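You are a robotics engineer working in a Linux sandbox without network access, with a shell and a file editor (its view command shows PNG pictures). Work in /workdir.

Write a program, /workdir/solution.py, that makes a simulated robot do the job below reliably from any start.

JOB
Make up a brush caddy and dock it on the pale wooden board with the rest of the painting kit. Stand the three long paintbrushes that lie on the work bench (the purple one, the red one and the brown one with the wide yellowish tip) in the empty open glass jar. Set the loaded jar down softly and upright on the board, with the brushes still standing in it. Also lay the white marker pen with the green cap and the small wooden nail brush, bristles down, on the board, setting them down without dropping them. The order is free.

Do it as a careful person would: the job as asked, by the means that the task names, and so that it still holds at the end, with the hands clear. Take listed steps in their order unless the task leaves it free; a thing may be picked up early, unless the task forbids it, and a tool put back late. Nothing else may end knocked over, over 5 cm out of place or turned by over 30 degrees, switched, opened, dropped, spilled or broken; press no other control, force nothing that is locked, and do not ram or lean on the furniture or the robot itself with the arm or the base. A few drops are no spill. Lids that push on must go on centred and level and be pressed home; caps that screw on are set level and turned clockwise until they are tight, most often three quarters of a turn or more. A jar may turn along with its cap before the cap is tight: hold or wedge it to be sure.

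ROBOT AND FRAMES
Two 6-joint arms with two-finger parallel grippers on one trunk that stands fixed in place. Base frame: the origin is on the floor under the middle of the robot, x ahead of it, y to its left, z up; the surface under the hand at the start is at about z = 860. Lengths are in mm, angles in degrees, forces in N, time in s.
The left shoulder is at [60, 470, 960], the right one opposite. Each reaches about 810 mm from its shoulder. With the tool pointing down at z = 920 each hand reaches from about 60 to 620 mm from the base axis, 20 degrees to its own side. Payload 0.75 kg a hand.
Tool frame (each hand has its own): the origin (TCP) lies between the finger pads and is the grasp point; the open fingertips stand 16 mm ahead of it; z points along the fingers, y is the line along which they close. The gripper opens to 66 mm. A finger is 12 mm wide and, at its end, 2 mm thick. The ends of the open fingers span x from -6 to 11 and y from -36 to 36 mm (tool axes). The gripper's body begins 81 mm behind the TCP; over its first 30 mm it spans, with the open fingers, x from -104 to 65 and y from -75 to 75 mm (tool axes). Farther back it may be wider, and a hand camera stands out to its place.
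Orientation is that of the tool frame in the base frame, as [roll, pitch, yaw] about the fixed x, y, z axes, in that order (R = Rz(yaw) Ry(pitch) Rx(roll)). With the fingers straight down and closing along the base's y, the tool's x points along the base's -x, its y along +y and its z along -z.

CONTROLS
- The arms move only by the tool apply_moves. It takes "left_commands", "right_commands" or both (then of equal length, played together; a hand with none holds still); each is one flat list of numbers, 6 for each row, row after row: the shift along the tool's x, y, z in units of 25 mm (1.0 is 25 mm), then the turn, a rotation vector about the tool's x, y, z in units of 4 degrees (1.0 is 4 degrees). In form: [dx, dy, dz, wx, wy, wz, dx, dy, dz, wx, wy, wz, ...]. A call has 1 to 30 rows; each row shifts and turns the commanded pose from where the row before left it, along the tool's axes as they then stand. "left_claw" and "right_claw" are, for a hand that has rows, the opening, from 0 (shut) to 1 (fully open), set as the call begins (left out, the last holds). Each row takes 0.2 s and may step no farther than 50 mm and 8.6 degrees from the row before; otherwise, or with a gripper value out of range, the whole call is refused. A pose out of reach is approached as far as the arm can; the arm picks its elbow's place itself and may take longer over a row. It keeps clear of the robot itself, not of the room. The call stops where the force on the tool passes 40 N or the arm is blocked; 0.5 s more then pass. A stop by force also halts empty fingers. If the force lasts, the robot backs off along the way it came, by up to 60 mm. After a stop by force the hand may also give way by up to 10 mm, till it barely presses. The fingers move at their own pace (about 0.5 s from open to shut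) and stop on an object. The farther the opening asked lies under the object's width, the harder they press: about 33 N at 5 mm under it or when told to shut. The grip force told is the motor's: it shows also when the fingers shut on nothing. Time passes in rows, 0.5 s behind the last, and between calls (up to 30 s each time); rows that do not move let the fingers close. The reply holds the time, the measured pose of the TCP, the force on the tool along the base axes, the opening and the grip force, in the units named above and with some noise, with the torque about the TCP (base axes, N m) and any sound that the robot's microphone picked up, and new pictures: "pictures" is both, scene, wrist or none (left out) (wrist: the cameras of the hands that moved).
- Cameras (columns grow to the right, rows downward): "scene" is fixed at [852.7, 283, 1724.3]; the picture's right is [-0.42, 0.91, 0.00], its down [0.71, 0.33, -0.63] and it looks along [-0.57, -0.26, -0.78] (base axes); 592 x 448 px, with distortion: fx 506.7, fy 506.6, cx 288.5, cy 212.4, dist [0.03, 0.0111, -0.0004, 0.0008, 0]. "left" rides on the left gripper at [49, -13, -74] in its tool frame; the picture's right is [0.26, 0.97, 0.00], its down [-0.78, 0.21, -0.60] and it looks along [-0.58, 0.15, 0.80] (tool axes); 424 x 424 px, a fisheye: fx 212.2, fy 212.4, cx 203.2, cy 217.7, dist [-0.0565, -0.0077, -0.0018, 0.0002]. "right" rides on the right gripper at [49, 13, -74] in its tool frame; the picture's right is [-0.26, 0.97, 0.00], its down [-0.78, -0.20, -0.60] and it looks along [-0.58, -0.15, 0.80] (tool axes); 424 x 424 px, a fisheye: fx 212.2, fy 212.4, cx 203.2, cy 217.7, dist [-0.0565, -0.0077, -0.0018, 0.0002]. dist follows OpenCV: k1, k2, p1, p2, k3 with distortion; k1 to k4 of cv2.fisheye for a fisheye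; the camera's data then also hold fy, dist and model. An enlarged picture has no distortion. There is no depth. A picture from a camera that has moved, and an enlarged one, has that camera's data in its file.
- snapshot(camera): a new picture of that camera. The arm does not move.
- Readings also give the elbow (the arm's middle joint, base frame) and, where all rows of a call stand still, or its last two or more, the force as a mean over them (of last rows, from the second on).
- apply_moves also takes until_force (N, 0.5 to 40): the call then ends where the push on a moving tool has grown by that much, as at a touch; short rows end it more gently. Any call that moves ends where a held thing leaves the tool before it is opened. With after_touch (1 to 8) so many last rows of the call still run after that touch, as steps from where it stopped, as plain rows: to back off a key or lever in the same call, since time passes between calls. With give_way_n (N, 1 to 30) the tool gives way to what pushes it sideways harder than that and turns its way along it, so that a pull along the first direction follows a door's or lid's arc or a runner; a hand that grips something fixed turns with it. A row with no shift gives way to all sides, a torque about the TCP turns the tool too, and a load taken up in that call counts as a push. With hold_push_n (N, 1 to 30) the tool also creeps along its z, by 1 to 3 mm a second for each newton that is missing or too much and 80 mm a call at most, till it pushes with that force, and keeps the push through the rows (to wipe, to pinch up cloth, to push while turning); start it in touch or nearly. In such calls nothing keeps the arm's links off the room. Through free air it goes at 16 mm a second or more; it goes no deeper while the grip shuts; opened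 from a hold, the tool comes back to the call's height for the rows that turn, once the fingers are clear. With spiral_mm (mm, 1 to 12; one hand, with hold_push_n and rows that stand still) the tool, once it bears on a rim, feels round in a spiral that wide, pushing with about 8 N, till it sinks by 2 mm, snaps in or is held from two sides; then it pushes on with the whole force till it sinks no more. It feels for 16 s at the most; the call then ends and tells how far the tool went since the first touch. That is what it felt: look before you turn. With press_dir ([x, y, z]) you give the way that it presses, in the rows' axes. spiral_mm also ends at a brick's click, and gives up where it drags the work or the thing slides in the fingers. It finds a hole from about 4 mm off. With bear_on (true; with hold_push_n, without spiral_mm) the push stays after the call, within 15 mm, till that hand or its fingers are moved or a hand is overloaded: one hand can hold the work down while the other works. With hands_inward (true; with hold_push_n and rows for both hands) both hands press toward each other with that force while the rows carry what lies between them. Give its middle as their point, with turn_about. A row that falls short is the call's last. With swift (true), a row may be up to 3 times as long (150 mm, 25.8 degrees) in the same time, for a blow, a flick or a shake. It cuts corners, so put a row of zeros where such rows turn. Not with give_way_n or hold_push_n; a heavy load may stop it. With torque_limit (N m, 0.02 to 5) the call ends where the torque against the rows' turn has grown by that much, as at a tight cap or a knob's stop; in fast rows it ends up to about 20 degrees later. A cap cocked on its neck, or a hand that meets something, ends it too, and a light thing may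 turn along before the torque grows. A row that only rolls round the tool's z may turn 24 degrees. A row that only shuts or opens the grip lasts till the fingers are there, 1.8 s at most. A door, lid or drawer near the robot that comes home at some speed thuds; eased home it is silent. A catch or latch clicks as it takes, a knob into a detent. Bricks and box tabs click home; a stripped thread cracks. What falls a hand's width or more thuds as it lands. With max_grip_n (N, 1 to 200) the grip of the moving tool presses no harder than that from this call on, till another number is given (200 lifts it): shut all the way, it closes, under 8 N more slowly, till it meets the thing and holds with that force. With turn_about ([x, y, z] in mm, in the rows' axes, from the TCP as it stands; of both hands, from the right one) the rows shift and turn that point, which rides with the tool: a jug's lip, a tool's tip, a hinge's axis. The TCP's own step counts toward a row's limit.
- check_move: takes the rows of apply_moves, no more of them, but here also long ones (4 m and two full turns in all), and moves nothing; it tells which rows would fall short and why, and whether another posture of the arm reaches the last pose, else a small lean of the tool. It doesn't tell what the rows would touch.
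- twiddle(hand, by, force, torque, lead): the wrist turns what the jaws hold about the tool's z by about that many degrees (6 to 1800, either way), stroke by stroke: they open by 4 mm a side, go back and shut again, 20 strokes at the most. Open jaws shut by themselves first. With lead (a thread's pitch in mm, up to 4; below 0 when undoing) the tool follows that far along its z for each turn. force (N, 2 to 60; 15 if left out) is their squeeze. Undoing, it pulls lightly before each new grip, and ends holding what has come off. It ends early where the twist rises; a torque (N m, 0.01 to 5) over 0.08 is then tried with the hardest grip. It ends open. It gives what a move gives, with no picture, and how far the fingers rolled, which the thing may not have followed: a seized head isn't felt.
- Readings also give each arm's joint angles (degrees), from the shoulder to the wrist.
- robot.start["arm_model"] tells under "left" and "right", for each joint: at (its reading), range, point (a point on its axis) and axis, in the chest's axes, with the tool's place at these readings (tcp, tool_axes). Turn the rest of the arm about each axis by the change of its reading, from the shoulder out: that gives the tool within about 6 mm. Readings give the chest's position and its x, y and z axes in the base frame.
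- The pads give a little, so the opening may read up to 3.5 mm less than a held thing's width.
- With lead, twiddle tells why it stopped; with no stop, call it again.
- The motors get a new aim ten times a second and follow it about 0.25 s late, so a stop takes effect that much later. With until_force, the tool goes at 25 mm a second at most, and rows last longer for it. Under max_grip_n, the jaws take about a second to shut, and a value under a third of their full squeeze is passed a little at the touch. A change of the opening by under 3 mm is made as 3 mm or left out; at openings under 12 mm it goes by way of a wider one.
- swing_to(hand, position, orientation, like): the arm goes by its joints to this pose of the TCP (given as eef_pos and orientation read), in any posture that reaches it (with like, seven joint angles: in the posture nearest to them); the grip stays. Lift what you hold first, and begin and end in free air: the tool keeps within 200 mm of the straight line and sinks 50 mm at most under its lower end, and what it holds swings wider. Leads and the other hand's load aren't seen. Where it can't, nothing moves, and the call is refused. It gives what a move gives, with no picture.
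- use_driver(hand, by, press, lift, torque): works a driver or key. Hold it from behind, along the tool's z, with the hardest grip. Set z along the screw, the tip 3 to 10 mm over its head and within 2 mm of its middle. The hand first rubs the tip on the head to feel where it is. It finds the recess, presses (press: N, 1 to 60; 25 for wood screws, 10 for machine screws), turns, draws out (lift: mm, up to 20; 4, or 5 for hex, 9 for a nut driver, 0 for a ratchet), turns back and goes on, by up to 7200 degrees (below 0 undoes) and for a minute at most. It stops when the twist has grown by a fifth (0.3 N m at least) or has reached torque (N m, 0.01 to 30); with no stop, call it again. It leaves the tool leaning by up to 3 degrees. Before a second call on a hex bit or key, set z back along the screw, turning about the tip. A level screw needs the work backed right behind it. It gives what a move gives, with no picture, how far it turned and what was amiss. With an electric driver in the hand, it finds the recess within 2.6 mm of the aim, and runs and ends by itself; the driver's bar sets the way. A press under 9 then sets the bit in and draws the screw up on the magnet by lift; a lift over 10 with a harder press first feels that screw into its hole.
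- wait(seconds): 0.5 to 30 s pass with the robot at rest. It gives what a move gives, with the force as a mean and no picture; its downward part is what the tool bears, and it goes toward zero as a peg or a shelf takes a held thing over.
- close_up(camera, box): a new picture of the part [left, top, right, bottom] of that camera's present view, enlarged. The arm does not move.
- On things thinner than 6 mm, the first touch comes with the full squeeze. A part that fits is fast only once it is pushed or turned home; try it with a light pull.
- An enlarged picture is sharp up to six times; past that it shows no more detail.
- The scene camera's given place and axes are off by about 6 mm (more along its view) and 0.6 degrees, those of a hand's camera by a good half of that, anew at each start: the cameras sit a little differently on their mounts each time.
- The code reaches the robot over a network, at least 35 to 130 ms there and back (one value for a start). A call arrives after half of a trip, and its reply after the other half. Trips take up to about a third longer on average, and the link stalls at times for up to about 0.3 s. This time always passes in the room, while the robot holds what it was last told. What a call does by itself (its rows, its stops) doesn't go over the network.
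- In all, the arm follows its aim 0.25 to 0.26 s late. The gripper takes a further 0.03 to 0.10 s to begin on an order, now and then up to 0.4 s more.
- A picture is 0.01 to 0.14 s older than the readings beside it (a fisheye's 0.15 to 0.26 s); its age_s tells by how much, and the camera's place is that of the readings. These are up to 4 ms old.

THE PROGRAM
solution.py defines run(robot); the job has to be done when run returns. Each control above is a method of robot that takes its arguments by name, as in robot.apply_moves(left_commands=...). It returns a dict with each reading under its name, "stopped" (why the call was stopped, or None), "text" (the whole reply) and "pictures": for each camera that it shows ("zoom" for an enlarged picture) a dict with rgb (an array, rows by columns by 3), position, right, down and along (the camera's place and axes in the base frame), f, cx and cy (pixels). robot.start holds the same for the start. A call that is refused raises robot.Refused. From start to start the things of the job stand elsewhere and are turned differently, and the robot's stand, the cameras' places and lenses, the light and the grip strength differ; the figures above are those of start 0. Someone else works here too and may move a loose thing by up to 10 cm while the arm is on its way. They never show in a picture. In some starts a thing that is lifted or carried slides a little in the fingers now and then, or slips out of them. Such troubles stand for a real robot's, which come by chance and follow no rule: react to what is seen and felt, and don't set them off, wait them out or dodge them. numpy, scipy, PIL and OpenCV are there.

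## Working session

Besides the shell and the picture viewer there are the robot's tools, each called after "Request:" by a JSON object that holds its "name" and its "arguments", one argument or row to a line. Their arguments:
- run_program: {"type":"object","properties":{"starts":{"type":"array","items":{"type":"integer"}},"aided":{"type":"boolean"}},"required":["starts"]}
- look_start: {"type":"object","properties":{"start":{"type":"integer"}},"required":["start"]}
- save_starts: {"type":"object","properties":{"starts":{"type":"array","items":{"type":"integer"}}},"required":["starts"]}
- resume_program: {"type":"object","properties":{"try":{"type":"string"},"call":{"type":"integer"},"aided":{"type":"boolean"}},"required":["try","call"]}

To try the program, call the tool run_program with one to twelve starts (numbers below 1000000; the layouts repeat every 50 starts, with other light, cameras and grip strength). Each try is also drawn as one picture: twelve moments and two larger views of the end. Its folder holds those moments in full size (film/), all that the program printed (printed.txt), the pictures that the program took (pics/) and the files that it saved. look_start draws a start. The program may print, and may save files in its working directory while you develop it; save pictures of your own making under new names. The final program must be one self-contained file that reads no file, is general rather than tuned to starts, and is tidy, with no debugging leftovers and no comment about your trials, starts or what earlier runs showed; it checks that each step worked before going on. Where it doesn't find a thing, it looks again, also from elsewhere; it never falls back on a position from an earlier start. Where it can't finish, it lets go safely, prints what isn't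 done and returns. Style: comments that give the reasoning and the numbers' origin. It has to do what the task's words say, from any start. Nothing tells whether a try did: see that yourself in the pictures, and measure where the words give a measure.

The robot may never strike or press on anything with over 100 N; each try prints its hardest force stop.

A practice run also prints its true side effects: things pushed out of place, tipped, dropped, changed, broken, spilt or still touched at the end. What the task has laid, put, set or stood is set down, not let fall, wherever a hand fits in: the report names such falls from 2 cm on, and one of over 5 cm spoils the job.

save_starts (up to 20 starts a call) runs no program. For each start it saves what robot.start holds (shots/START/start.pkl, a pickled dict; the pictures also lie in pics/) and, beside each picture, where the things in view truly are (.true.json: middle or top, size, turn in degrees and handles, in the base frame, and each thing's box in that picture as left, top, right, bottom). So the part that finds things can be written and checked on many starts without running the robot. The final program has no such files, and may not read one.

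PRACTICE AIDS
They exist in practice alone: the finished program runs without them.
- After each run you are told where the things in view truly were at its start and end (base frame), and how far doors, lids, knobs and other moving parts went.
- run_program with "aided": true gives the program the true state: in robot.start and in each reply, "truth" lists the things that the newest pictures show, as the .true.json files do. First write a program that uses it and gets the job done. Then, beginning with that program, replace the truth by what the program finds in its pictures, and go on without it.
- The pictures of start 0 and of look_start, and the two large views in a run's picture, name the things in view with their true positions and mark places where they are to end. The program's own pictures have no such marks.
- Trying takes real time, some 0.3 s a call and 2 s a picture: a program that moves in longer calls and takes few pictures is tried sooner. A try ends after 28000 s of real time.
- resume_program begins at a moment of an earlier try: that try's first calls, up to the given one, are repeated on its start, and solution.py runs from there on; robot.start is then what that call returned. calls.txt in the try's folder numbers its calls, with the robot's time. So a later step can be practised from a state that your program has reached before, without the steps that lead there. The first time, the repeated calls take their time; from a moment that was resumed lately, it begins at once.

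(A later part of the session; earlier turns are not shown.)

```bash
cd /workdir && cat dev/p2_vision.py
```

```text
# -------------------------------------------------------------------- things

BENCH_Z = 860.0
BOARD_HEIGHT, JAR_HEIGHT = 18.0, 86.0
JAR_RADIUS, RIM_RADIUS, MOUTH_RADIUS = 33.5, 28.0, 23.0


def rod(*stations):
    """Outline from (distance along the thing, width) pairs."""
    s = np.array(stations, float)
    return np.vstack([s * [1, 0.5], s[::-1] * [1, -0.5]])


def slab(length, width, corner):
    """Outline of a rectangle with rounded corners."""
    a = np.radians(np.concatenate([np.linspace(k, k + 90, 5) for k in (0, 90, 180, 270)]))
    signs = np.repeat([[1, 1], [-1, 1], [-1, -1], [1, -1]], 5, axis=0)
    return signs * [length / 2 - corner, width / 2 - corner] + corner * np.column_stack([np.cos(a), np.sin(a)])


def circle(radius):
    return slab(2 * radius, 2 * radius, radius)


# Shapes in mm, measured in rectified close-ups; +x runs to the bristles or to the cap.
# cue: the map it shows in. level: height of the outline that is matched, above its support.
# enough: the score that confirms it. hue: (R - G, B - G) of a handle, in logs, against the bench.
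# grip: the point that the fingers take, `ahead` of the TCP; it is `width` thick, and they come `gap` apart.
HANDLE = dict(cue="thin", level=5, height=10, enough=0.6, ahead=11, width=9, gap=34)
THINGS = {
    "board": dict(cue="wood", level=BOARD_HEIGHT, height=BOARD_HEIGHT, enough=0.35, outline=slab(180, 130, 1)),
    "nail brush": dict(cue="wood", level=32, height=34, enough=0.5, outline=slab(95, 36, 12),
                       grip=(0, 0, 25), ahead=7, width=36, gap=62),
    "marker": dict(cue="green", level=9, height=18, enough=0.45, outline=rod((-67.5, 18), (67.5, 18)),
                   grip=(2, 0, 9), ahead=7, width=18, gap=42),
    "jar": dict(cue="glass", level=JAR_HEIGHT - 1, height=JAR_HEIGHT, enough=0.45, outline=circle(JAR_RADIUS),
                grip=(0, 0, 81), ahead=7, width=59, gap=66),
    "purple brush": dict(HANDLE, grip=(20, 0, 5), hue=(0.22, 0.17), outline=rod(
        (-103, 3.5), (-45, 9), (-10, 10), (45, 9.5), (83, 14), (103, 16))),
    "red brush": dict(HANDLE, grip=(26, 0, 5), hue=(0.56, 0.1), outline=rod(
        (-97, 2.5), (-45, 7), (0, 9.5), (50, 9), (82, 13), (97, 14))),
    "brown brush": dict(HANDLE, grip=(18, 0, 5), hue=(0.22, -0.25), outline=rod(
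        (-99.5, 3), (-35, 9.5), (30, 9.5), (66, 14), (90, 22), (99.5, 18))),
}
BRUSHES = ["purple brush", "red brush", "brown brush"]


class Sighting:
    """Where a thing was seen: `p` is the point of its support under its middle."""

    def __init__(self, name, p, yaw=0.0, score=0.0):
        self.name, self.p, self.yaw, self.score = name, np.asarray(p, float), float(yaw), float(score)

    def place(self, points):
        """Points of the thing's own frame in the base frame."""
        points = np.atleast_2d(np.asarray(points, float))
        return self.p + points @ turn(UP, self.yaw)[:, :points.shape[1]].T

    def body(self, margin=0.0):
        """Corners of the prism that holds the thing, `margin` wider all round."""
        outline = THINGS[self.name]["outline"]
        foot = self.place(outline + margin * np.sign(outline))
        return np.vstack([foot, foot + UP * THINGS[self.name]["height"]])

    def contour(self):
        """Points whose hull is the thing as it shows against a plain ground."""
        if self.name == "jar":
            return np.vstack(jar_bodies(self.p))
        outline = THINGS[self.name]["outline"]
        if self.name == "marker":       # a cylinder
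            a = np.radians(np.arange(0, 360, 30))
            return self.place([(x, 9 * np.cos(b), 9 + 9 * np.sin(b)) for x in outline[:2, 0] for b in a])
        # The nail brush's wood ends 16 mm above the bench, where its bristles begin.
        heights = (16, 32) if self.name == "nail brush" else (0, THINGS[self.name]["height"])
        return np.vstack([self.place(outline) + UP * height for height in heights])

    def ring(self, height, scale=1.0):
        """Points about 5 mm apart along the outline, `height` above the support."""
        corners = THINGS[self.name]["outline"] * scale
        corners = np.vstack([corners, corners[:1]])
        run = np.append(0, np.cumsum(np.linalg.norm(np.diff(corners, axis=0), axis=1)))
        steps = np.arange(0, run[-1], 5)
        return self.place(np.column_stack([np.interp(steps, run, c) for c in corners.T])) + UP * height

    def surface(self):
        """Points on the thing's sides and top."""
        top = THINGS[self.name]["height"]
        return np.vstack([self.ring(z) for z in np.arange(top, 0, -15)] + [self.ring(top, s) for s in (0.3, 0.65)])

    def inset(self, points):
        """How far the outermost of the points lies inside this thing's rectangle, seen from above."""
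        own = (np.atleast_2d(points) - self.p) @ turn(UP, self.yaw)
        return (THINGS[self.name]["outline"].max(0) - np.abs(own[:, :2])).min()


# -------------------------------------------------------------------- seeing

UNSURE = 0.35       # a point out of sight speaks neither for a thing nor against it


def ramp(values, low, high):
    return np.clip((values - low) / (high - low), 0, 1).astype(np.float32)


def disc(pixels):
    size = int(round(pixels)) | 1
    return cv2.getStructuringElement(cv2.MORPH_ELLIPSE, (size, size))


def filled(shape, outlines):
    """Outlines (in pixels) drawn into a 0/1 image."""
    image = np.zeros(shape, np.uint8)
    for outline in outlines:
        cv2.fillPoly(image, [np.round(np.asarray(outline) * 16).astype(np.int32)], 1, shift=4)
    return image


def hull(points):
    return cv2.convexHull(np.asarray(points, np.float32))[:, 0]


class View:
    """A picture with its camera. `hidden` are convex bodies that block the view."""

    def __init__(self, picture, hidden=()):
        self.camera = picture
        self.position = np.asarray(picture["position"], float)
        self.axes = np.column_stack([picture[k] for k in ("right", "down", "along")])
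        self.rgb = np.asarray(picture["rgb"], np.float32)
        shape = self.rgb.shape[:2]
        self.clear = 1 - filled(shape, [hull(self.project(body)) for body in hidden])
        if picture.get("model") == "fisheye":
            # The lens draws a circle as wide as the picture; the corners stay black.
            v, u = np.indices(shape)
            self.clear[np.hypot(u - shape[1] / 2, v - shape[0] / 2) > shape[0] / 2 - 5] = 0
        self.white = np.ones(3, np.float32)
        colours, seen = self.sample(self.grid(np.array([430, 0, BENCH_Z]), (220, 600), 5))
        if seen.sum() > 20:
            # The pale blue bench is the brightest thing in blue; wood has two thirds of that.
            blue = colours[..., 2]
            self.white = np.median(colours[seen & (blue > 0.85 * np.percentile(blue[seen], 97))], axis=0)

    def without(self, bodies):
        """The same view with more bodies blocking it."""
        view = copy.copy(self)
        view.clear = self.clear & ~filled(self.clear.shape, [hull(self.project(body)) for body in bodies])
        return view

    def project(self, points):
        c = self.camera
        x, y, z = np.moveaxis((np.asarray(points, float) - self.position) @ self.axes, -1, 0)
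        if c.get("model") == "fisheye":
            k, r = c["dist"], np.hypot(x, y) + 1e-9
            t = np.minimum(np.arctan2(r, z), 1.5)
            scale = t * (1 + k[0] * t**2 + k[1] * t**4 + k[2] * t**6 + k[3] * t**8) / r
            x, y = x * scale, y * scale
        else:
            x, y = x / np.maximum(z, 1), y / np.maximum(z, 1)
            if c.get("dist") is not None:
                k, r2 = c["dist"], np.minimum(x * x + y * y, 2)
                scale = 1 + k[0] * r2 + k[1] * r2**2 + k[4] * r2**3
                x, y = (x * scale + 2 * k[2] * x * y + k[3] * (r2 + 2 * x * x),
                        y * scale + k[2] * (r2 + 2 * y * y) + 2 * k[3] * x * y)
        return np.stack([c["cx"] + c["f"] * x, c["cy"] + c.get("fy", c["f"]) * y], -1)

    @staticmethod
    def grid(centre, half, mm, axes=np.eye(3)):
        """Points of a plane about `centre`: columns along axes[:, 0], rows along axes[:, 1]."""
        nu, nv = (int(round(h / mm)) for h in half)
        v, u = np.mgrid[-nv:nv + 1, -nu:nu + 1] * float(mm)
        return centre + u[..., None] * axes[:, 0] + v[..., None] * axes[:, 1]

    def sample(self, points, mm=0.0):
        """Colours (1 is the bench's) at a grid of points, and which of the points are in sight."""
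        at = np.clip(self.project(points), -5, 2000).astype(np.float32)
        rgb = self.rgb
        middle = points[points.shape[0] // 2, points.shape[1] // 2]
        pixels = mm * self.camera["f"] / np.linalg.norm(middle - self.position)
        if pixels > 1.5:                # a coarse grid would skip thin lines
            rgb = cv2.GaussianBlur(rgb, (0, 0), 0.35 * pixels)
        colours = cv2.remap(rgb, at[..., 0], at[..., 1], cv2.INTER_LINEAR, borderMode=cv2.BORDER_REPLICATE)
        seen = cv2.remap(self.clear, at[..., 0], at[..., 1], cv2.INTER_NEAREST) > 0
        return (colours + 4) / self.white, seen

    def cast(self, points, z):
        """Where the camera's rays through the points meet the level z."""
        rays = np.asarray(points, float) - self.position
        return self.position + rays * ((z - self.position[2]) / rays[..., 2:])


def surroundings(colours, pixels):
    """The colours with every dark feature narrower than `pixels` painted over."""
    smooth = cv2.GaussianBlur(colours, (0, 0), 0.8)
    return cv2.morphologyEx(smooth, cv2.MORPH_CLOSE, np.ones((int(pixels) | 1,) * 2, np.uint8))


def cue_map(cue, view, points, mm):
    """How much each point of a grid looks like a kind of thing: 0 to 1, UNSURE where it can't be told."""
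    colours, seen = view.sample(points, mm)
    r, g, b = np.moveaxis(np.log(colours), -1, 0)
    if cue == "thin":       # brushes keep under 0.6 of the light in some channel, shadows over 0.85
        backdrop = surroundings(colours, 28 / mm)
        likeness, sure = ramp((colours / backdrop).min(-1), 0.85, 0.6), backdrop[..., 1] > 0.45
    elif cue == "green":
        likeness, sure = ramp(g - np.maximum(r, b), 0.06, 0.22), True
    elif cue == "wood":     # where the picture is overexposed, wood keeps only a fifth of its colour
        gain = 1 + 4 * ramp(view.white.min(), 250, 258) * ramp(g, -0.1, -0.03)
        likeness = ramp((r - b) * gain, 0.12, 0.3) * ramp((g - b) * gain, 0.05, 0.15)
        # Dark wood may be a side in the shade or the floor beyond the bench.
        likeness, sure = likeness * (1 - (1 - UNSURE) * ramp(r, -0.45, -0.7)), True
    elif cue == "lines":    # the edges of glass refract into lines a millimetre wide
        grey = np.clip(128 + 70 * g, 0, 255).astype(np.uint8)
        fine = np.abs(grey / 70 - cv2.medianBlur(grey, int(4 / mm) | 1) / 70)
        likeness, sure = ramp(cv2.GaussianBlur(fine, (0, 0), 0.8 / mm), 0.02, 0.1), True
    else:                   # seen through the glass, the bench is a neutral grey, 0.5 to 0.75 as bright
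        likeness = (ramp((colours / surroundings(colours, 100 / mm)).mean(-1), 0.92, 0.72)
                    * ramp(g, -1.3, -0.95) * ramp(colours.max(-1) / colours.min(-1), 1.4, 1.2))
        sure = True
    return np.where(seen & sure, likeness, UNSURE).astype(np.float32)


def edge_field(image, faint):
    """Edges as vectors at twice their angle, so that it doesn't matter which side is the brighter.

    Their length nears 1 where the slope per pixel is well over `faint`."""
    down, right = np.gradient(cv2.GaussianBlur(image.astype(np.float32), (0, 0), 1), axis=(0, 1))
    slope = np.atleast_3d(right + 1j * down)
    field = (slope**2).sum(-1) / ((np.abs(slope)**2).sum(-1) + faint**2)
    return np.dstack([field.real, field.imag]).astype(np.float32)


def edge_map(view, points, mm):
    """The sharp edges on a grid of points; shadows and wood grain change by under 0.03 a mm."""
    colours, seen = view.sample(points, mm)
    return edge_field(np.log(colours + 0.05), 0.06 * mm) * seen[..., None]


def change_map(view, before, points):
    """How much a grid of points differs from an earlier view, the hand's soft shadows aside."""
    (now, seen), (then, seen_then) = view.sample(points), before.sample(points)
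    change = cv2.GaussianBlur(np.log((now + 0.05) / (then + 0.05)), (0, 0), 1)
    # A shadow dims all colours alike, by a fifth at most.
    likeness = np.maximum(ramp(np.abs(change).max(-1), 0.18, 0.4), ramp(np.ptp(change, axis=-1), 0.1, 0.25))
    # The dark hand and handles don't show against what was dark before.
    likeness = np.where(then[..., 1] < 0.45, np.maximum(likeness, UNSURE), likeness)
    return np.where(seen & seen_then, likeness, UNSURE).astype(np.float32)


class Sheet:
    """A level sheet through `centre`, on which bodies are drawn as the camera sees them."""

    def __init__(self, view, centre, size, mm):
        self.view, self.centre, self.mm, self.half = view, centre, mm, int(size / mm)

    def draw(self, *bodies, convex=True):
        outlines = [(self.view.cast(b, self.centre[2]) - self.centre)[:, :2] / self.mm + self.half for b in bodies]
        return filled((2 * self.half + 1,) * 2, map(hull, outlines) if convex else outlines)

    def stencil(self, parts, body, beyond=None):
        """Weights that sum to 1 over the parts and to -1 over a 7 mm band round them, off the body."""
        band = cv2.dilate(np.max(parts, axis=0), disc(17 / self.mm)) & ~body
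        gaps = [band] if beyond is None else [band, beyond]
        weights = sum(sign * m / max(m.sum(), 1) / len(masks)
                      for sign, masks in ((1.0, parts), (-1.0, gaps)) for m in masks)
        return self.cropped(weights)

    def outline(self, body, cover=0):
        """Weights for an edge map along a drawn body's outline, where `cover` doesn't hide it."""
        field = edge_field(body, 0.25) * np.atleast_3d(1 - cover)
        return self.cropped(field / max(np.linalg.norm(field, axis=-1).sum(), 1))

    def cropped(self, weights):
        dv, du = np.abs(np.argwhere(weights)[:, :2] - self.half).max(0, initial=1)
        return weights[self.half - dv:self.half + dv + 1, self.half - du:self.half + du + 1].astype(np.float32)

    def scores(self, stencils, reach, cue_of):
        """The best score, and the stencil that gave it, for each shift within `reach` (x, y in mm)."""
        reach = np.round(np.broadcast_to(reach, 2) / self.mm).astype(int)
        half = reach + np.max([s.shape[1::-1] for s in stencils], axis=0) // 2
        cue = cue_of(View.grid(self.centre, half * self.mm, self.mm))
        scores = []
        for weights in stencils:
            v, u = (np.array(cue.shape[:2]) - weights.shape[:2]) // 2 - reach[::-1]
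            scores.append(cv2.matchTemplate(cue[v:cue.shape[0] - v, u:cue.shape[1] - u], weights, cv2.TM_CCORR))
        return np.max(scores, axis=0), np.argmax(scores, axis=0)

    def peak(self, scores):
        """The index of the best score and the shift that it stands for."""
        v, u = np.unravel_index(scores.argmax(), scores.shape)
        return (v, u), np.array([u - scores.shape[1] // 2, v - scores.shape[0] // 2, 0]) * self.mm


def jar_bodies(foot):
    """The jar's neck and its belly."""
    def rings(*layers):
        return np.vstack([Sighting("jar", foot + UP * z).place(circle(radius)) for radius, z in layers])

    return rings((RIM_RADIUS, JAR_HEIGHT - 1), (RIM_RADIUS, 66)), rings((RIM_RADIUS, 70), (32.5, 58), (32.5, 6), (30, 0))


def wood_on_wood(thing):
    """The nail brush has the board's colour; there only its outline shows."""
    return thing.name == "nail brush" and thing.p[2] > BENCH_Z


def stencil_of(sheet, thing):
    """The stencil of a thing of the job at a supposed place."""
    outline, level = THINGS[thing.name]["outline"], THINGS[thing.name]["level"]

    def layer(height, shape=outline):
        return thing.place(shape) + UP * height

    def piece(first, last):
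        return sheet.draw(layer(level), convex=False) & sheet.draw(layer(level, rod((first, 30), (last, 30))))

    if thing.name in BRUSHES:   # weighted by length, not by area, or the slender end would hardly count
        body = cv2.dilate(sheet.draw(layer(1), layer(5), layer(9), convex=False), disc(3 / sheet.mm))
        return sheet.stencil([piece(u, u + 35) for u in range(-105, 105, 35)], body)
    if thing.name == "marker":  # its green cap and its green plug
        parts = [piece(22, 68), piece(-68, -57)]
        return sheet.stencil(parts, parts[0] | parts[1])
    if thing.name == "jar":     # greyest at its foot
        body = sheet.draw(*jar_bodies(thing.p))
        return sheet.stencil([sheet.draw(layer(3, circle(30))), body], body)
    body = sheet.draw(thing.contour())
    if wood_on_wood(thing):
        return 1.5 * sheet.outline(body)    # its edges are faint: a true match gets two thirds
    return sheet.stencil([body & ~cv2.erode(body, disc(24 / sheet.mm))], body)


def scan(view, name, near, reach, yaws, mm, count=1):
    """The best matches of a thing within `reach` (x, y in mm) of `near`, at the given yaws."""
    kind = THINGS[name]
    sheet = Sheet(view, near + UP * kind["level"], 1.25 * kind["outline"].max() + 1.5 * kind["level"] + 15, mm)
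    stencils = [stencil_of(sheet, Sighting(name, near, yaw)) for yaw in yaws]
    if wood_on_wood(Sighting(name, near)):
        scores, which = sheet.scores(stencils, reach, lambda points: edge_map(view, points, mm))
    else:
        scores, which = sheet.scores(stencils, reach, lambda points: cue_map(kind["cue"], view, points, mm))
    found = []
    for _ in range(count):
        at, shift = sheet.peak(scores)
        found.append(Sighting(name, near + shift, yaws[which[at]], scores[at]))
        # Rule out this match, and the same streak matched farther along itself.
        zone = rod((-150, 22), (150, 22)) if name in BRUSHES else circle(35)
        gone = (found[-1].place(zone) - near)[:, :2] / mm + np.array(scores.shape[::-1]) // 2
        scores[filled(scores.shape, [gone]) > 0] = -1
    return found


def fit_rim(view, jar, reach):
    """The jar fitted in a close-up, by the fine lines of its rim and outline."""
    sheet = Sheet(view, jar.p + UP * (JAR_HEIGHT - 1), 150, 0.7)
    body = sheet.draw(*jar_bodies(jar.p))
    outer, inner = (sheet.draw(jar.place(circle(r)) + UP * (JAR_HEIGHT - 1)) for r in (RIM_RADIUS, MOUTH_RADIUS))
    stencil = sheet.stencil([outer & ~inner, body & ~cv2.erode(body, disc(6 / sheet.mm))], body)
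    scores, _ = sheet.scores([stencil], reach, lambda points: cue_map("lines", view, points, sheet.mm))
    at, shift = sheet.peak(scores)
    return Sighting("jar", jar.p + shift, 0, scores[at])


def fit_tip(view, before, tip, axis, reach):
    """How far a hanging brush's tip appears from `tip`, at that height, and the score of the match."""
    sheet = Sheet(view, tip, 130, 0.7)
    stencils = []
    for swing in range(-15, 16, 5):
        along = turn(unit(view.position - tip), swing) @ axis
        axes = np.array([along, unit(np.cross(along, view.position - tip))])
        point, shaft, body, beyond = (sheet.draw(tip + rod(*stations) @ axes) for stations in (
            [(1, 1.5), (20, 2)], [(20, 2), (60, 4)], [(-2, 6), (60, 13), (85, 14)], [(-22, 3), (-3, 3)]))
        stencils.append(sheet.stencil([point, shaft], body, beyond))
    scores, _ = sheet.scores(stencils, reach, lambda points: change_map(view, before, points))
    at, shift = sheet.peak(scores)
    return shift, scores[at]


def fit_fingers(view, before, p, R, gap, reach):
    """How far the open fingers appear from where they are read, at their height, and the score."""
    sheet = Sheet(view, p + R[:, 2] * FINGER_TIP, 200, 0.7)
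    pieces = [sheet.draw(p + body @ R.T) for body in finger_bodies(gap)]
    stencil = sheet.stencil([pieces[k] for k in FINGER_ENDS], np.max(pieces, axis=0))
    scores, _ = sheet.scores([stencil], reach, lambda points: change_map(view, before, points))
    at, shift = sheet.peak(scores)
    return shift, scores[at]


def fit_held(view, thing, p, R, gap, reach):
    """A held thing fitted by its outline and that of the fingers; `thing` is where the readings put it."""
    sheet = Sheet(view, thing.p + UP * THINGS[thing.name]["level"], 260, 0.8)
    stencils, yaws = [], np.arange(-6, 6.1, 1.5)
    for yaw in yaws:
        spin = turn(UP, yaw)
        hand = [sheet.draw(thing.p + (p - thing.p + body @ R.T) @ spin.T) for body in hand_bodies(gap)]
        ends = [hand[k] for k in FINGER_ENDS]
        # The upper parts of the hand are drawn only roughly, and the arm's errors shift them.
        cover = cv2.dilate(np.max([part for k, part in enumerate(hand) if k not in FINGER_ENDS], axis=0), disc(8 / sheet.mm))
        body = sheet.draw(Sighting(thing.name, thing.p, thing.yaw + yaw).contour())
        stencils.append(sheet.outline(np.max([body, *ends], axis=0), cover))
    scores, which = sheet.scores(stencils, reach, lambda points: edge_map(view, points, sheet.mm))
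    at, shift = sheet.peak(scores)
    return Sighting(thing.name, thing.p + shift, thing.yaw + yaws[which[at]], scores[at])


def strip(view, brush):
    """Colours and cue on a strip along a brush, in 1 mm steps: 25 rows across it, 191 columns along."""
    points = view.grid(brush.p + UP * 5, (125, 30), 1, turn(UP, brush.yaw))
    return view.sample(points)[0][18:-18, 30:-30], cue_map("thin", view, points, 1)[18:-18, 30:-30]


def refine(view, rough, reach=8, swing=4, mm=1.0):
    """A rough sighting fitted more closely. A brush is also tried end for end."""
    yaws = rough.yaw + np.linspace(-swing, swing, 2 * int(swing) + 1)
    if rough.name not in BRUSHES:
        return scan(view, rough.name, rough.p, reach, yaws, mm)[0]
    fits = [scan(view, rough.name, rough.p, reach, yaws + flip, mm)[0] for flip in (0, 180)]
    for fit in fits:        # the head is the wider end; a pencil has no wider end
        cue = strip(view, fit)[1]
        fit.score += 0.4 * (cue[:, -30:].mean() - cue[:, :30].mean()) - hue_error(view, fit)
    return max(fits, key=lambda fit: fit.score)


def hue_error(view, brush):
    """How badly the colour of a streak's handle suits the brush that it is taken for."""
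    colours, cue = (a[10:15, 40:130] for a in strip(view, brush))
    if np.sum(cue > 0.5) < 20:
        return 1.0
    r, g, b = np.log(colours[cue > 0.5].mean(0))
    hue = np.array([r - g, b - g]) / max(-g, 0.3)       # per unit of darkness, so that blur doesn't matter
    errors = {name: np.linalg.norm(hue - THINGS[name]["hue"]) for name in BRUSHES}
    # Light and camera shift a hue by up to 0.2; the three handles lie 0.35 or more apart.
    return max(errors[brush.name] - 0.2, 0) + errors[brush.name] - min(errors.values())


# The part of the bench that the two arms cover: its middle and its half sizes.
WORK_MIDDLE, WORK_HALF = np.array([430.0, 0.0, BENCH_Z]), (260, 540)


def candidates(view, name):
    """The likeliest places of a thing anywhere on the bench, the best first."""
    if name in BRUSHES:         # a coarse match may lie far along the streak
        rough = scan(view, name, WORK_MIDDLE, WORK_HALF, np.arange(0, 360, 4), 2.5, count=6)
        fits = [refine(view, streak, reach=45, swing=3, mm=1.5) for streak in rough]
    else:
        yaws = {"jar": [0], "marker": np.arange(0, 360, 6)}.get(name, np.arange(0, 180, 8))
        rough = scan(view, name, WORK_MIDDLE, WORK_HALF, yaws, 2.5, count=3)
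        fits = [refine(view, thing, swing=0 if name == "jar" else 6, mm=1.5) for thing in rough]
    return sorted(fits, key=lambda fit: -fit.score)[:3]


def clutter(view):
    """Points that may lie inside something tall: columns that hide the bench all the way from its level up.

    Nearer than x = 300 the bench may end. The pigment jars, the tallest things, are 115 mm high."""
    feet = view.grid(np.array([550.0, 0.0, BENCH_Z]), (250, 650), 10)
    solid, points = True, []
    for height in range(0, 121, 10):
        colours, seen = view.sample(feet + UP * height, 4)
        solid = solid & seen & ((colours.min(-1) < 0.75) | (np.ptp(colours, axis=-1) > 0.15))
        if height in (40, 60, 80, 100, 120):
            points.append(feet[solid] + UP * height)
    return np.vstack(points)
```

```bash
cd /workdir && cat dev/p3_arm.py dev/p4_scene.py
```

```text
# ---------------------------------------------------------------------- arms

class Trouble(Exception):
    """A step did not work; whoever catches this looks again and retries."""


# Friction holds each joint this many degrees short of its command, on the side it
# comes from (half the gap between the two ways of reaching one pose).
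JOINT_LAG = np.array([0.18, 1.0, 0.55, 0.2, 0.3, 0.2])
FULL_GAP = 66.0


class Arm:
    """One arm, moved to poses in the base frame with its joints' lag made up for."""

    def __init__(self, robot, side):
        self.robot, self.side = robot, side
        self.lag = np.zeros(6)          # command minus reading, joint by joint
        self.held = None                # the grasp, while a thing is in the fingers
        self.read(robot.start)

    def read(self, reply):
        self.reply = reply
        self.p = np.array(reply[self.side + "_eef_pos"], float)
        self.R = Rotation.from_euler("xyz", reply[self.side + "_orientation"], degrees=True).as_matrix()
        self.gap = reply[self.side + "_finger_gap"]
        self.q = joints_for(self.side, self.p, self.R)

    def send(self, rows, gap=None, look=None, **options):
        if gap is not None:
            options[self.side + "_claw"] = float(np.clip(gap / FULL_GAP, 0, 1))
        if look:
            options["pictures"] = look
        options[self.side + "_commands"] = [float(v) for row in rows for v in row]
        self.read(self.robot.apply_moves(**options))

    def route(self, start, p, R, step):
        """Joint angles along a straight line of the TCP; None if part of it is out of reach.

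        A wide turn follows the wrist's own joints, which keeps them off their limits."""
        p0, R0 = pose_at(self.side, start)
        end = joints_for(self.side, p, R)
        if end is None:
            return None
        swing = Rotation.from_matrix(R0.T @ R).as_rotvec()
        wide = np.linalg.norm(swing) > 0.4 or abs(end[3] + end[5] - start[3] - start[5]) > 90
        if wide:
            axes = [pose_at(self.side, start + (end - start) * t)[1] for t in np.linspace(0, 1, 9)]
            arc = 8 * max(Rotation.from_matrix(a.T @ b).magnitude() for a, b in zip(axes, axes[1:]))
        else:
            arc = np.linalg.norm(swing)
        # 6.5 of the 8.6 degrees that a row may turn: the rest is for the lag's share.
        count = int(max(1, np.ceil(np.linalg.norm(p - p0) / step), np.ceil(np.degrees(arc) / 6.5)))
        path = []
        for t in np.arange(1, count + 1) / count:
            Rt = (pose_at(self.side, start + (end - start) * t)[1] if wide
                  else R0 @ Rotation.from_rotvec(swing * t).as_matrix())
            q = joints_for(self.side, p0 + (p - p0) * t, Rt)
            if q is None or np.any(q < JOINT_LOW) or np.any(q > JOINT_HIGH):
                return None
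            path.append(q)
        return path

    def follow(self, path, gap=None, look=None, **options):
        """Run through joint angles, each commanded beyond its aim by the joint's lag."""
        start, before, lag = self.q, self.q, self.lag
        p0, R0 = pose_at(self.side, self.q + lag)
        rows = []
        for q in path:
            # A joint that is to move by 0.1 degree or more needs its whole lag ahead of it.
            weight = np.minimum(np.abs(q - before) / 0.1, 1)
            lag = lag * (1 - weight) + JOINT_LAG * np.sign(q - before) * weight
            p1, R1 = pose_at(self.side, q + lag)
            swing = np.degrees(Rotation.from_matrix(R0.T @ R1).as_rotvec())
            parts = int(np.ceil(max(np.linalg.norm(p1 - p0) / 49, np.linalg.norm(swing) / 8.5, 1e-3)))
            for _ in range(parts):
                rows.append(np.concatenate([R0.T @ (p1 - p0) / parts / 25, swing / parts / 4]))
                R0 = R0 @ Rotation.from_rotvec(np.radians(swing) / parts).as_matrix()
            p0, before = p1, q
        if look:
            rows.append(np.zeros(6))    # a hand camera's picture is up to 0.26 s old
        for first in range(0, len(rows), 30):
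            self.send(rows[first:first + 30], gap, look if first + 30 >= len(rows) else None, **options)
            if self.reply["stopped"]:
                self.lag = np.zeros(6)  # a stop takes the command back to where the tool got
                return False
        # A joint that has just travelled sits at the edge of its friction band.
        travelled = np.abs(self.q - start) > 1.5
        self.lag = np.where(travelled, lag, np.clip(path[-1] + lag - self.q, -JOINT_LAG, JOINT_LAG))
        return True

    def path_to(self, p, R, step):
        path = self.route(self.q, np.asarray(p, float), R, step)
        if path is None:
            raise Trouble("the %s hand cannot get to %s" % (self.side, np.round(p)))
        return path

    def go(self, p, R=None, step=35, within=None, **options):
        """Move straight to a pose; with `within`, correct till the reading is that near (mm)."""
        R = self.R if R is None else R
        for _ in range(4):
            if not self.follow(self.path_to(p, R, step), **options):
                raise Trouble("the %s hand was stopped: %s" % (self.side, self.reply["stopped"]))
            if within is None or np.linalg.norm(self.p - p) < within:
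                break

    def touch_down(self, p, R, step, beyond=10):
        """Sink slowly till the tool bears on something, which is expected at `p`.

        Friction can fake a touch, so one that comes early counts only if it repeats."""
        for _ in range(3):
            height = self.p[2]
            self.follow(self.path_to(p - UP * beyond, R, step), until_force=5)
            if self.p[2] < p[2] + 3 or self.p[2] > height - 1.5:
                break

    def grip(self, gap, rows=4, **options):
        self.send([np.zeros(6)] * rows, gap, **options)

    def holds(self):
        """Whether the opening is that of the held thing; the pads give by up to 3.5 mm."""
        return self.held is not None and -5 < self.gap - THINGS[self.held.name]["width"] < 6

    def bodies(self):
        """The hand and its load in the tool frame."""
        return hand_bodies(self.gap) + ([self.held.load()] if self.held else [])

    def silhouette(self):
        """Bodies in the base frame that cover the whole arm, with 10 mm for its errors."""
        cube = block((-1, 1), (-1, 1), (-1, 1))
        hand = [self.p + (body[:, None] + 10 * cube).reshape(-1, 3) @ self.R.T for body in self.bodies()]
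        joints = [SHOULDER[self.side], np.array(self.reply[self.side + "_elbow"]), self.p - WRIST_TO_TCP * self.R[:, 2]]
        return hand + [np.vstack([a + 45 * cube, b + 45 * cube]) for a, b in zip(joints, joints[1:])]

    def view(self):
        """What the hand camera showed at the end of the last move."""
        fingers = [self.p + body @ self.R.T for body in finger_bodies(self.gap)]
        return View(self.reply["pictures"][self.side], fingers)


# --------------------------------------------------------------------- scene

class Scene:
    """What is known of the bench, kept up to date with the fixed camera."""

    def __init__(self, robot, arms):
        self.robot, self.arms = robot, arms
        self.aim = np.eye(3)            # turns the camera's given axes into its true ones
        self.seen = {}                  # name: its last sighting
        self.standing = {}              # brush in the jar: the way that it leans
        self.overview = View(robot.start["pictures"]["scene"])
        self.clutter = np.empty((0, 3))

    def view(self, picture):
        return View(dict(picture, **{axis: self.aim @ picture[axis] for axis in ("right", "down", "along")}))

    def snapshot(self):
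        return self.unblocked(self.view(self.robot.snapshot(camera="scene")["pictures"]["scene"]))

    def close_up(self, p, radius):
        """An enlarged picture of all that lies within `radius` of a point."""
        size = np.array(self.overview.clear.shape[::-1])
        half = radius * self.overview.camera["f"] / np.linalg.norm(p - self.overview.position) * size / size[1]
        middle = np.clip(self.overview.project(p), half, size - half)
        box = [int(v) for v in (*(middle - half), *(middle + half))]
        return self.view(self.robot.close_up(camera="scene", box=box)["pictures"]["zoom"])

    def jar_close_up(self, jar):
        return self.close_up(jar.p + UP * JAR_HEIGHT, 105)

    def unblocked(self, view):
        return view.without([body for arm in self.arms.values() for body in arm.silhouette()])

    def apart_from(self, view, name):
        """The view less the known things that could hide `name` or pass for it."""
        hiding = [thing.body(3) for thing in self.seen.values() if thing.name not in (name, "board", "jar")]
        if name != "jar" and "jar" in self.seen:
            hiding += [*jar_bodies(self.seen["jar"].p), *self.fans()]
        return view.without(hiding)

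    def fans(self):
        """Where each standing brush may be. Its tip is at the wall and it rests on the far rim,
        which leans it by 20 to 31 degrees; the others push it round by up to 25 degrees."""
        rim = self.seen["jar"].p + UP * JAR_HEIGHT
        return [np.array([rim + heading(azimuth + swing) * (17 + s * np.sin(lean)) + UP * s * np.cos(lean)
                          for swing in (-25, -12, 0, 12, 25) for lean in np.radians([20, 31]) for s in range(0, 116, 15)])
                for azimuth in self.standing.values()]

    def obstacles(self, *apart):
        """Points on all known things but those named."""
        things = [thing.surface() for thing in self.seen.values() if thing.name not in apart]
        fans = self.fans() if "jar" in self.seen and "standing" not in apart else []
        return np.vstack([np.empty((0, 3)), *things, *fans])

    def on_board(self, name):
        """Whether a thing rests on the board, with no more than its very ends over the edge."""
        thing, board = self.seen.get(name), self.seen.get("board")
        return bool(thing and board and thing.p[2] > BENCH_Z and board.inset(thing.ring(0)) > -8)

    def changed(self, view, thing):
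        """Whether the place of a thing looks different from the last survey."""
        ring = thing.ring(THINGS[thing.name]["level"], 0.95)[:, None]
        change = change_map(view, self.overview, ring)
        return np.mean(change > 0.7) > 0.08

    def board_in_place(self):
        """Whether the board still lies where it did, judged by what the arm leaves in sight of it."""
        board = self.seen["board"]
        fit = scan(self.apart_from(self.snapshot(), "board"), "board", board.p, 110, [board.yaw], 2)[0]
        return fit.score > 0.2 and np.linalg.norm(fit.p - board.p) < 8

    def places_for(self, view, name):
        """Rough sightings of a thing, on the bench or on the board."""
        view = self.apart_from(view, name)
        if name != "nail brush" or "board" not in self.seen:
            return candidates(view, name)
        board = self.seen["board"]
        on_board = scan(view, name, board.p + UP * BOARD_HEIGHT, 90, np.arange(0, 180, 4), 1.5, count=3)
        return candidates(view.without([board.body(3)]), name) + [fit for fit in on_board if self.changed(view, fit)]

    def inspect(self, rough):
        """A rough sighting checked and fitted in a close-up."""
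        name, kind = rough.name, THINGS[rough.name]
        if name != "board" and "board" in self.seen:
            # A thing on the board appears where one on the bench would lie 13 mm farther off.
            raised = self.overview.cast(rough.p + UP * kind["level"], BENCH_Z + BOARD_HEIGHT + kind["level"])
            if self.seen["board"].inset(raised) > 0:
                rough = Sighting(name, raised - UP * kind["level"], rough.yaw)
        if name == "jar":
            return fit_rim(self.unblocked(self.jar_close_up(rough)), rough, 28)
        view = self.unblocked(self.close_up(rough.p, kind["outline"].max() + 45))
        return refine(self.apart_from(view, name), rough, reach=20, swing=8)

    def confirm(self, roughs):
        """Keep the first of the rough sightings that a close-up bears out."""
        for rough in roughs:
            fit = self.inspect(rough)
            if fit.score > THINGS[fit.name]["enough"]:
                self.seen[fit.name] = fit
                return True
        return False

    def survey(self):
        """Look at the whole bench, and find anew each thing whose place looks different."""
        view = self.snapshot()
        stale = {name: self.seen.pop(name) for name in list(self.seen) if self.changed(view, self.seen[name])}
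        carried = [arm.held.name for arm in self.arms.values() if arm.held]
        for name in THINGS:
            if name in self.seen or name in carried or name in stale and self.confirm([stale[name]]):
                continue
            roughs = self.places_for(view, name)
            if name in self.standing:   # one that has fallen out of the jar lies where nothing was before
                roughs = [rough for rough in roughs if rough.score > 0.5 and self.changed(view, rough)]
            if self.confirm(roughs):
                self.standing.pop(name, None)
        self.overview = view
        self.clutter = clutter(self.apart_from(view, None).without([t.body(8) for t in self.seen.values()]))
```

```bash
cd /workdir && cat dev/p5_plan.py
```

```text
# ------------------------------------------------------------------ planning

class Solid:
    """Convex bodies that move as one, for measuring how near they come to points."""

    def __init__(self, bodies):
        faces = [np.unique(ConvexHull(body).equations.round(2), axis=0) for body in bodies]
        self.corners, self.faces = np.vstack(bodies), np.vstack(faces)
        self.firsts = np.cumsum([0] + [len(f) for f in faces[:-1]])

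    def clearance(self, points, p=0.0, R=np.eye(3)):
        """The least distance (30 at most, below 0 inside) of the points from the bodies at a pose."""
        own = (points - p) @ R
        own = own[np.all((own > self.corners.min(0) - 30) & (own < self.corners.max(0) + 30), axis=1)]
        if not len(own):
            return 30.0
        beyond = own @ self.faces[:, :3].T + self.faces[:, 3]
        return min(np.maximum.reduceat(beyond, self.firsts, axis=1).min(), 30.0)


class Grasp:
    """A way to hold a thing: the tool's axes and place in the thing's own frame.

    The tool's x points along `azimuth` there; it is leant by `tilt` and rolled about the thing's length."""

    def __init__(self, side, name, azimuth, tilt, roll=0):
        self.side, self.name, self.azimuth, self.tilt, self.roll = side, name, azimuth, tilt, roll
        self.axes = turn([1, 0, 0], roll) @ tool_axes(azimuth, tilt)
        self.place = THINGS[name]["grip"] - self.axes[:, 2] * THINGS[name]["ahead"]

    def rolled(self, roll):
        """The same hold on a round thing, turned about its length."""
        return Grasp(self.side, self.name, self.azimuth, self.tilt, roll)

    def load(self):
        return (Sighting(self.name, np.zeros(3)).body() - self.place) @ self.axes

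    def at(self, thing, above=0):
        """The tool's pose with the thing at a sighting, or that much above it."""
        return thing.place(self.place)[0] + UP * above, turn(UP, thing.yaw) @ self.axes

    def upright(self, tip, azimuth, lean):
        """The tool's pose with a brush on end, its bristles up and leaning away from the hand."""
        R, square = turn(UP, azimuth) @ turn([0, 1, 0], lean - 90), self.rolled(0)
        own_tip = THINGS[self.name]["outline"].min(0)[0], 0, THINGS[self.name]["level"]
        return tip + R @ (square.place - own_tip), R @ square.axes


def cheapest(options):
    """The (cost, choice) pair of least cost."""
    return min(options, key=lambda option: option[0], default=(np.inf, None))


def crowding(room, wanted):
    return max(wanted - room, 0) ** 2 / wanted


# Places on the board (x, y, yaw in its frame) that leave the most room: 11 mm round each thing.
LAYOUT = {"marker": (-4, -43.4, 0), "nail brush": (-38.6, 16.8, 139), "jar": (45, 20, 0)}
# A brush's way into the jar: its tip's height, how far that is toward the hand, and the lean.
# It ends almost as it will rest, with the tip at the near wall, so that it has no way to fall.
WAY_IN = [(JAR_HEIGHT + 12, 3, 5), (JAR_HEIGHT - 30, 5, 12), (16, 17, 20)]
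HOVER = 60      # from here the hand camera sees a whole brush


class Planner:
    """Chooses hands, grasps, places and routes, by their cost in reach and in room."""

    def __init__(self, scene):
        self.scene = scene

    def cost(self, side, poses, hand, obstacles):
        total = 0.0
        for p, R in poses:
            q = reachable(side, p, R)
            if q is None:
                return np.inf
            # A stretched elbow, a straight wrist or a joint near its end leaves no room for corrections.
            total += (max(55 - q[2], 0) / 10 + max(30 - q[4], 0) / 6
                      + np.maximum(12 - np.minimum(q - JOINT_LOW, JOINT_HIGH - q), 0).sum() / 6)
            # One view overrates the clutter's height, so it counts for less than known things.
            total += (crowding(hand.clearance(obstacles, p, R), 22)
                      + crowding(hand.clearance(self.scene.clutter, p, R), 22) / 4)
        return total

    def grasps(self, name):
        """(cost, grasp) for each way to pick a thing up that is within reach."""
        thing, hand = self.scene.seen[name], Solid(hand_bodies(THINGS[name]["gap"]))
        obstacles = self.scene.obstacles(name, "board" if thing.p[2] > BENCH_Z else None)
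        if name == "jar":       # from the robot's side, the hand halfway down so as to stay under the brushes
            azimuths, tilts, best, rolls = range(110, 251, 10), (-35, -45, -55), -45, [0]
        elif name in BRUSHES:   # leant toward the handle, the hand will slope down toward the jar
            azimuths, tilts, best, rolls = [180], range(-20, 26, 5), 15, [0, 10, -10, 20, -20]
        else:
            azimuths, tilts, best = [0, 180], range(-40, 31, 10), 0
            rolls = [0, 15, -15] if name == "marker" else [0]
        for side, azimuth, tilt in product(SHOULDER, azimuths, tilts):
            options = []
            for roll in rolls:
                grasp = Grasp(side, name, azimuth, tilt, roll)
                poses = [grasp.at(thing), self.before_jar(grasp, thing) if name == "jar" else grasp.at(thing, HOVER)]
                options.append((self.cost(side, poses, hand, obstacles) + abs(tilt - best) / 10 + abs(roll) / 5, grasp))
            cost, grasp = cheapest(options)
            if cost < np.inf:
                yield cost, grasp

    @staticmethod
    def before_jar(grasp, jar):
        """The pose in front of the jar from which the fingers slide level round its neck."""
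        p, R = grasp.at(jar)
        return p + 55 * heading(jar.yaw + grasp.azimuth), R

    def setting(self, grasp, spot):
        """(cost, (grasp, spot)) of the best way to set a thing down at a spot, turned as it may be."""
        name = grasp.name
        hand = Solid(hand_bodies(THINGS[name]["width"] + 10))
        obstacles = self.scene.obstacles(name, "board", "standing" if name == "jar" else None)
        options = []
        for swing, roll in product((0, 20, -20, 40, -40) if name == "jar" else (0, 180),
                                   (0, 15, -15, 30, -30) if name == "marker" else [0]):
            hold, turned = grasp.rolled(roll), Sighting(name, spot.p, (0 if name == "jar" else spot.yaw) + swing)
            cost = self.cost(grasp.side, [hold.at(turned), hold.at(turned, 40)], hand, obstacles)
            options.append((cost + abs(roll) / 5 + abs(wrap(swing, 180)) / 40, (hold, turned)))
        return cheapest(options)

    def standing(self, grasp):
        """(cost, azimuth) of the best side from which to stand a brush in the jar."""
        jar, hand = self.scene.seen["jar"], Solid(hand_bodies(24))
        obstacles = self.scene.obstacles(grasp.name, "standing")
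        # Near straight ahead, both hands lean their brushes the same way, clear of the hand that comes next.
        return cheapest((self.cost(grasp.side, [grasp.upright(jar.p + UP * height, azimuth, lean)
                                                for height, lean in ((JAR_HEIGHT + 30, 5), (16, 20))], hand, obstacles)
                         + abs(azimuth) / 25, azimuth) for azimuth in range(-70, 71, 10))

    def best_grasp(self, name, spot=None):
        """(cost, grasp) for picking a thing up and bringing it to its place."""
        best = np.inf, None
        for cost, grasp in sorted(self.grasps(name), key=lambda option: option[0]):
            if cost < best[0]:
                onward = self.standing(grasp) if name in BRUSHES else self.setting(grasp, spot)
                best = cheapest([best, (cost + onward[0], grasp)])
        return best

    def cost_after_docking(self, name, spots):
        """What moving a thing would cost if the jar stood on the board already."""
        later = copy.copy(self.scene)
        later.seen = dict(later.seen, jar=Sighting("jar", spots["jar"].p))
        return Planner(later).best_grasp(name, spots.get(name))[0]

    def spots(self, mirror):
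        """The layout on the board as it lies now, mirrored along its length and its width by two signs."""
        board = self.scene.seen["board"]
        return {name: Sighting(name, board.place(np.multiply((x, y), mirror))[0] + UP * BOARD_HEIGHT,
                               board.yaw + yaw * mirror[0] * mirror[1]) for name, (x, y, yaw) in LAYOUT.items()}

    def layout(self, laid):
        """The spots that agree with what is laid; on an empty board, those that are easiest to reach."""
        options = []
        for mirror in product((1, -1), repeat=2):
            spots = self.spots(mirror)
            if laid:
                cost = sum(np.linalg.norm(self.scene.seen[name].p - spots[name].p) for name in laid)
            else:   # the board may overhang the near edge of the bench, so the heavy jar goes far from that
                cost = -spots["jar"].p[0] / 15 + sum(min(self.best_grasp(name, spots[name])[0], 50)
                                                     for name in LAYOUT if name in self.scene.seen)
            options.append((cost, spots))
        return cheapest(options)[1]

    def roomiest(self, name, spots):
        """(room, spot): a thing's spot, shifted to where the others leave it the most room."""
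        scene, spot = self.scene, spots[name]
        others = [scene.seen[other] if scene.on_board(other) else spots[other] for other in LAYOUT if other != name]
        points = np.vstack([other.ring(5) for other in others])
        solid, ring, options = Solid([spot.body()]), spot.ring(0), []
        for shift in View.grid(np.zeros(3), (24, 24), 2).reshape(-1, 3):
            # Being near the edge does less harm than landing on something.
            room = min(solid.clearance(points, shift), scene.seen["board"].inset(ring + shift) + 2)
            options.append((np.linalg.norm(shift) / 20 - room, (room, Sighting(name, spot.p + shift, spot.yaw))))
        return cheapest(options)[1]

    def route(self, arm, p, R):
        """Poses on the lowest way to a pose that keeps the hand and its load clear of everything."""
        name = arm.held and arm.held.name
        solid = Solid(arm.bodies())
        obstacles = self.scene.obstacles(name)
        wanted = 16 if name == "jar" else 28        # the lower the jar is carried, the less a slip can harm it
        options = []
        for rise, pull in product((0, 20, 40, 70, 110, 160, 220), (0, 80)):
            level = min(arm.p[2], p[2]) + rise
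            stops = [(self.raised(arm.side, at, axes, level, pull), axes) for at, axes in ((arm.p, arm.R), (p, R))]
            stops.append((p, R))
            path = [arm.q]
            for at, axes in stops:
                leg = arm.route(path[-1], at, axes, 15)
                if leg is None:
                    break
                path += leg
            else:
                cost = len(path) / 10 + pull / 40
                for at, axes in (pose_at(arm.side, q) for q in path):
                    lowest = at[2] + (solid.corners @ axes[2]).min() - BENCH_Z
                    cost += (crowding(min(solid.clearance(obstacles, at, axes), lowest), wanted)
                             + crowding(solid.clearance(self.scene.clutter, at, axes), wanted) / 4)
                options.append((cost, stops))
        if not options:
            raise Trouble("the %s hand has no way to %s" % (arm.side, np.round(p)))
        return cheapest(options)[1]

    @staticmethod
    def raised(side, p, R, level, pull):
        """A point over p at the level, drawn toward the shoulder by `pull` and as far as reach demands."""
        inward = unit(at_height(SHOULDER[side] - p, 0))
        for extra in range(0, 200, 10):
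            point = at_height(p, max(p[2], level)) + inward * (pull + extra)
            if reachable(side, point, R) is not None:
                return point
        return at_height(p, max(p[2], level))
```

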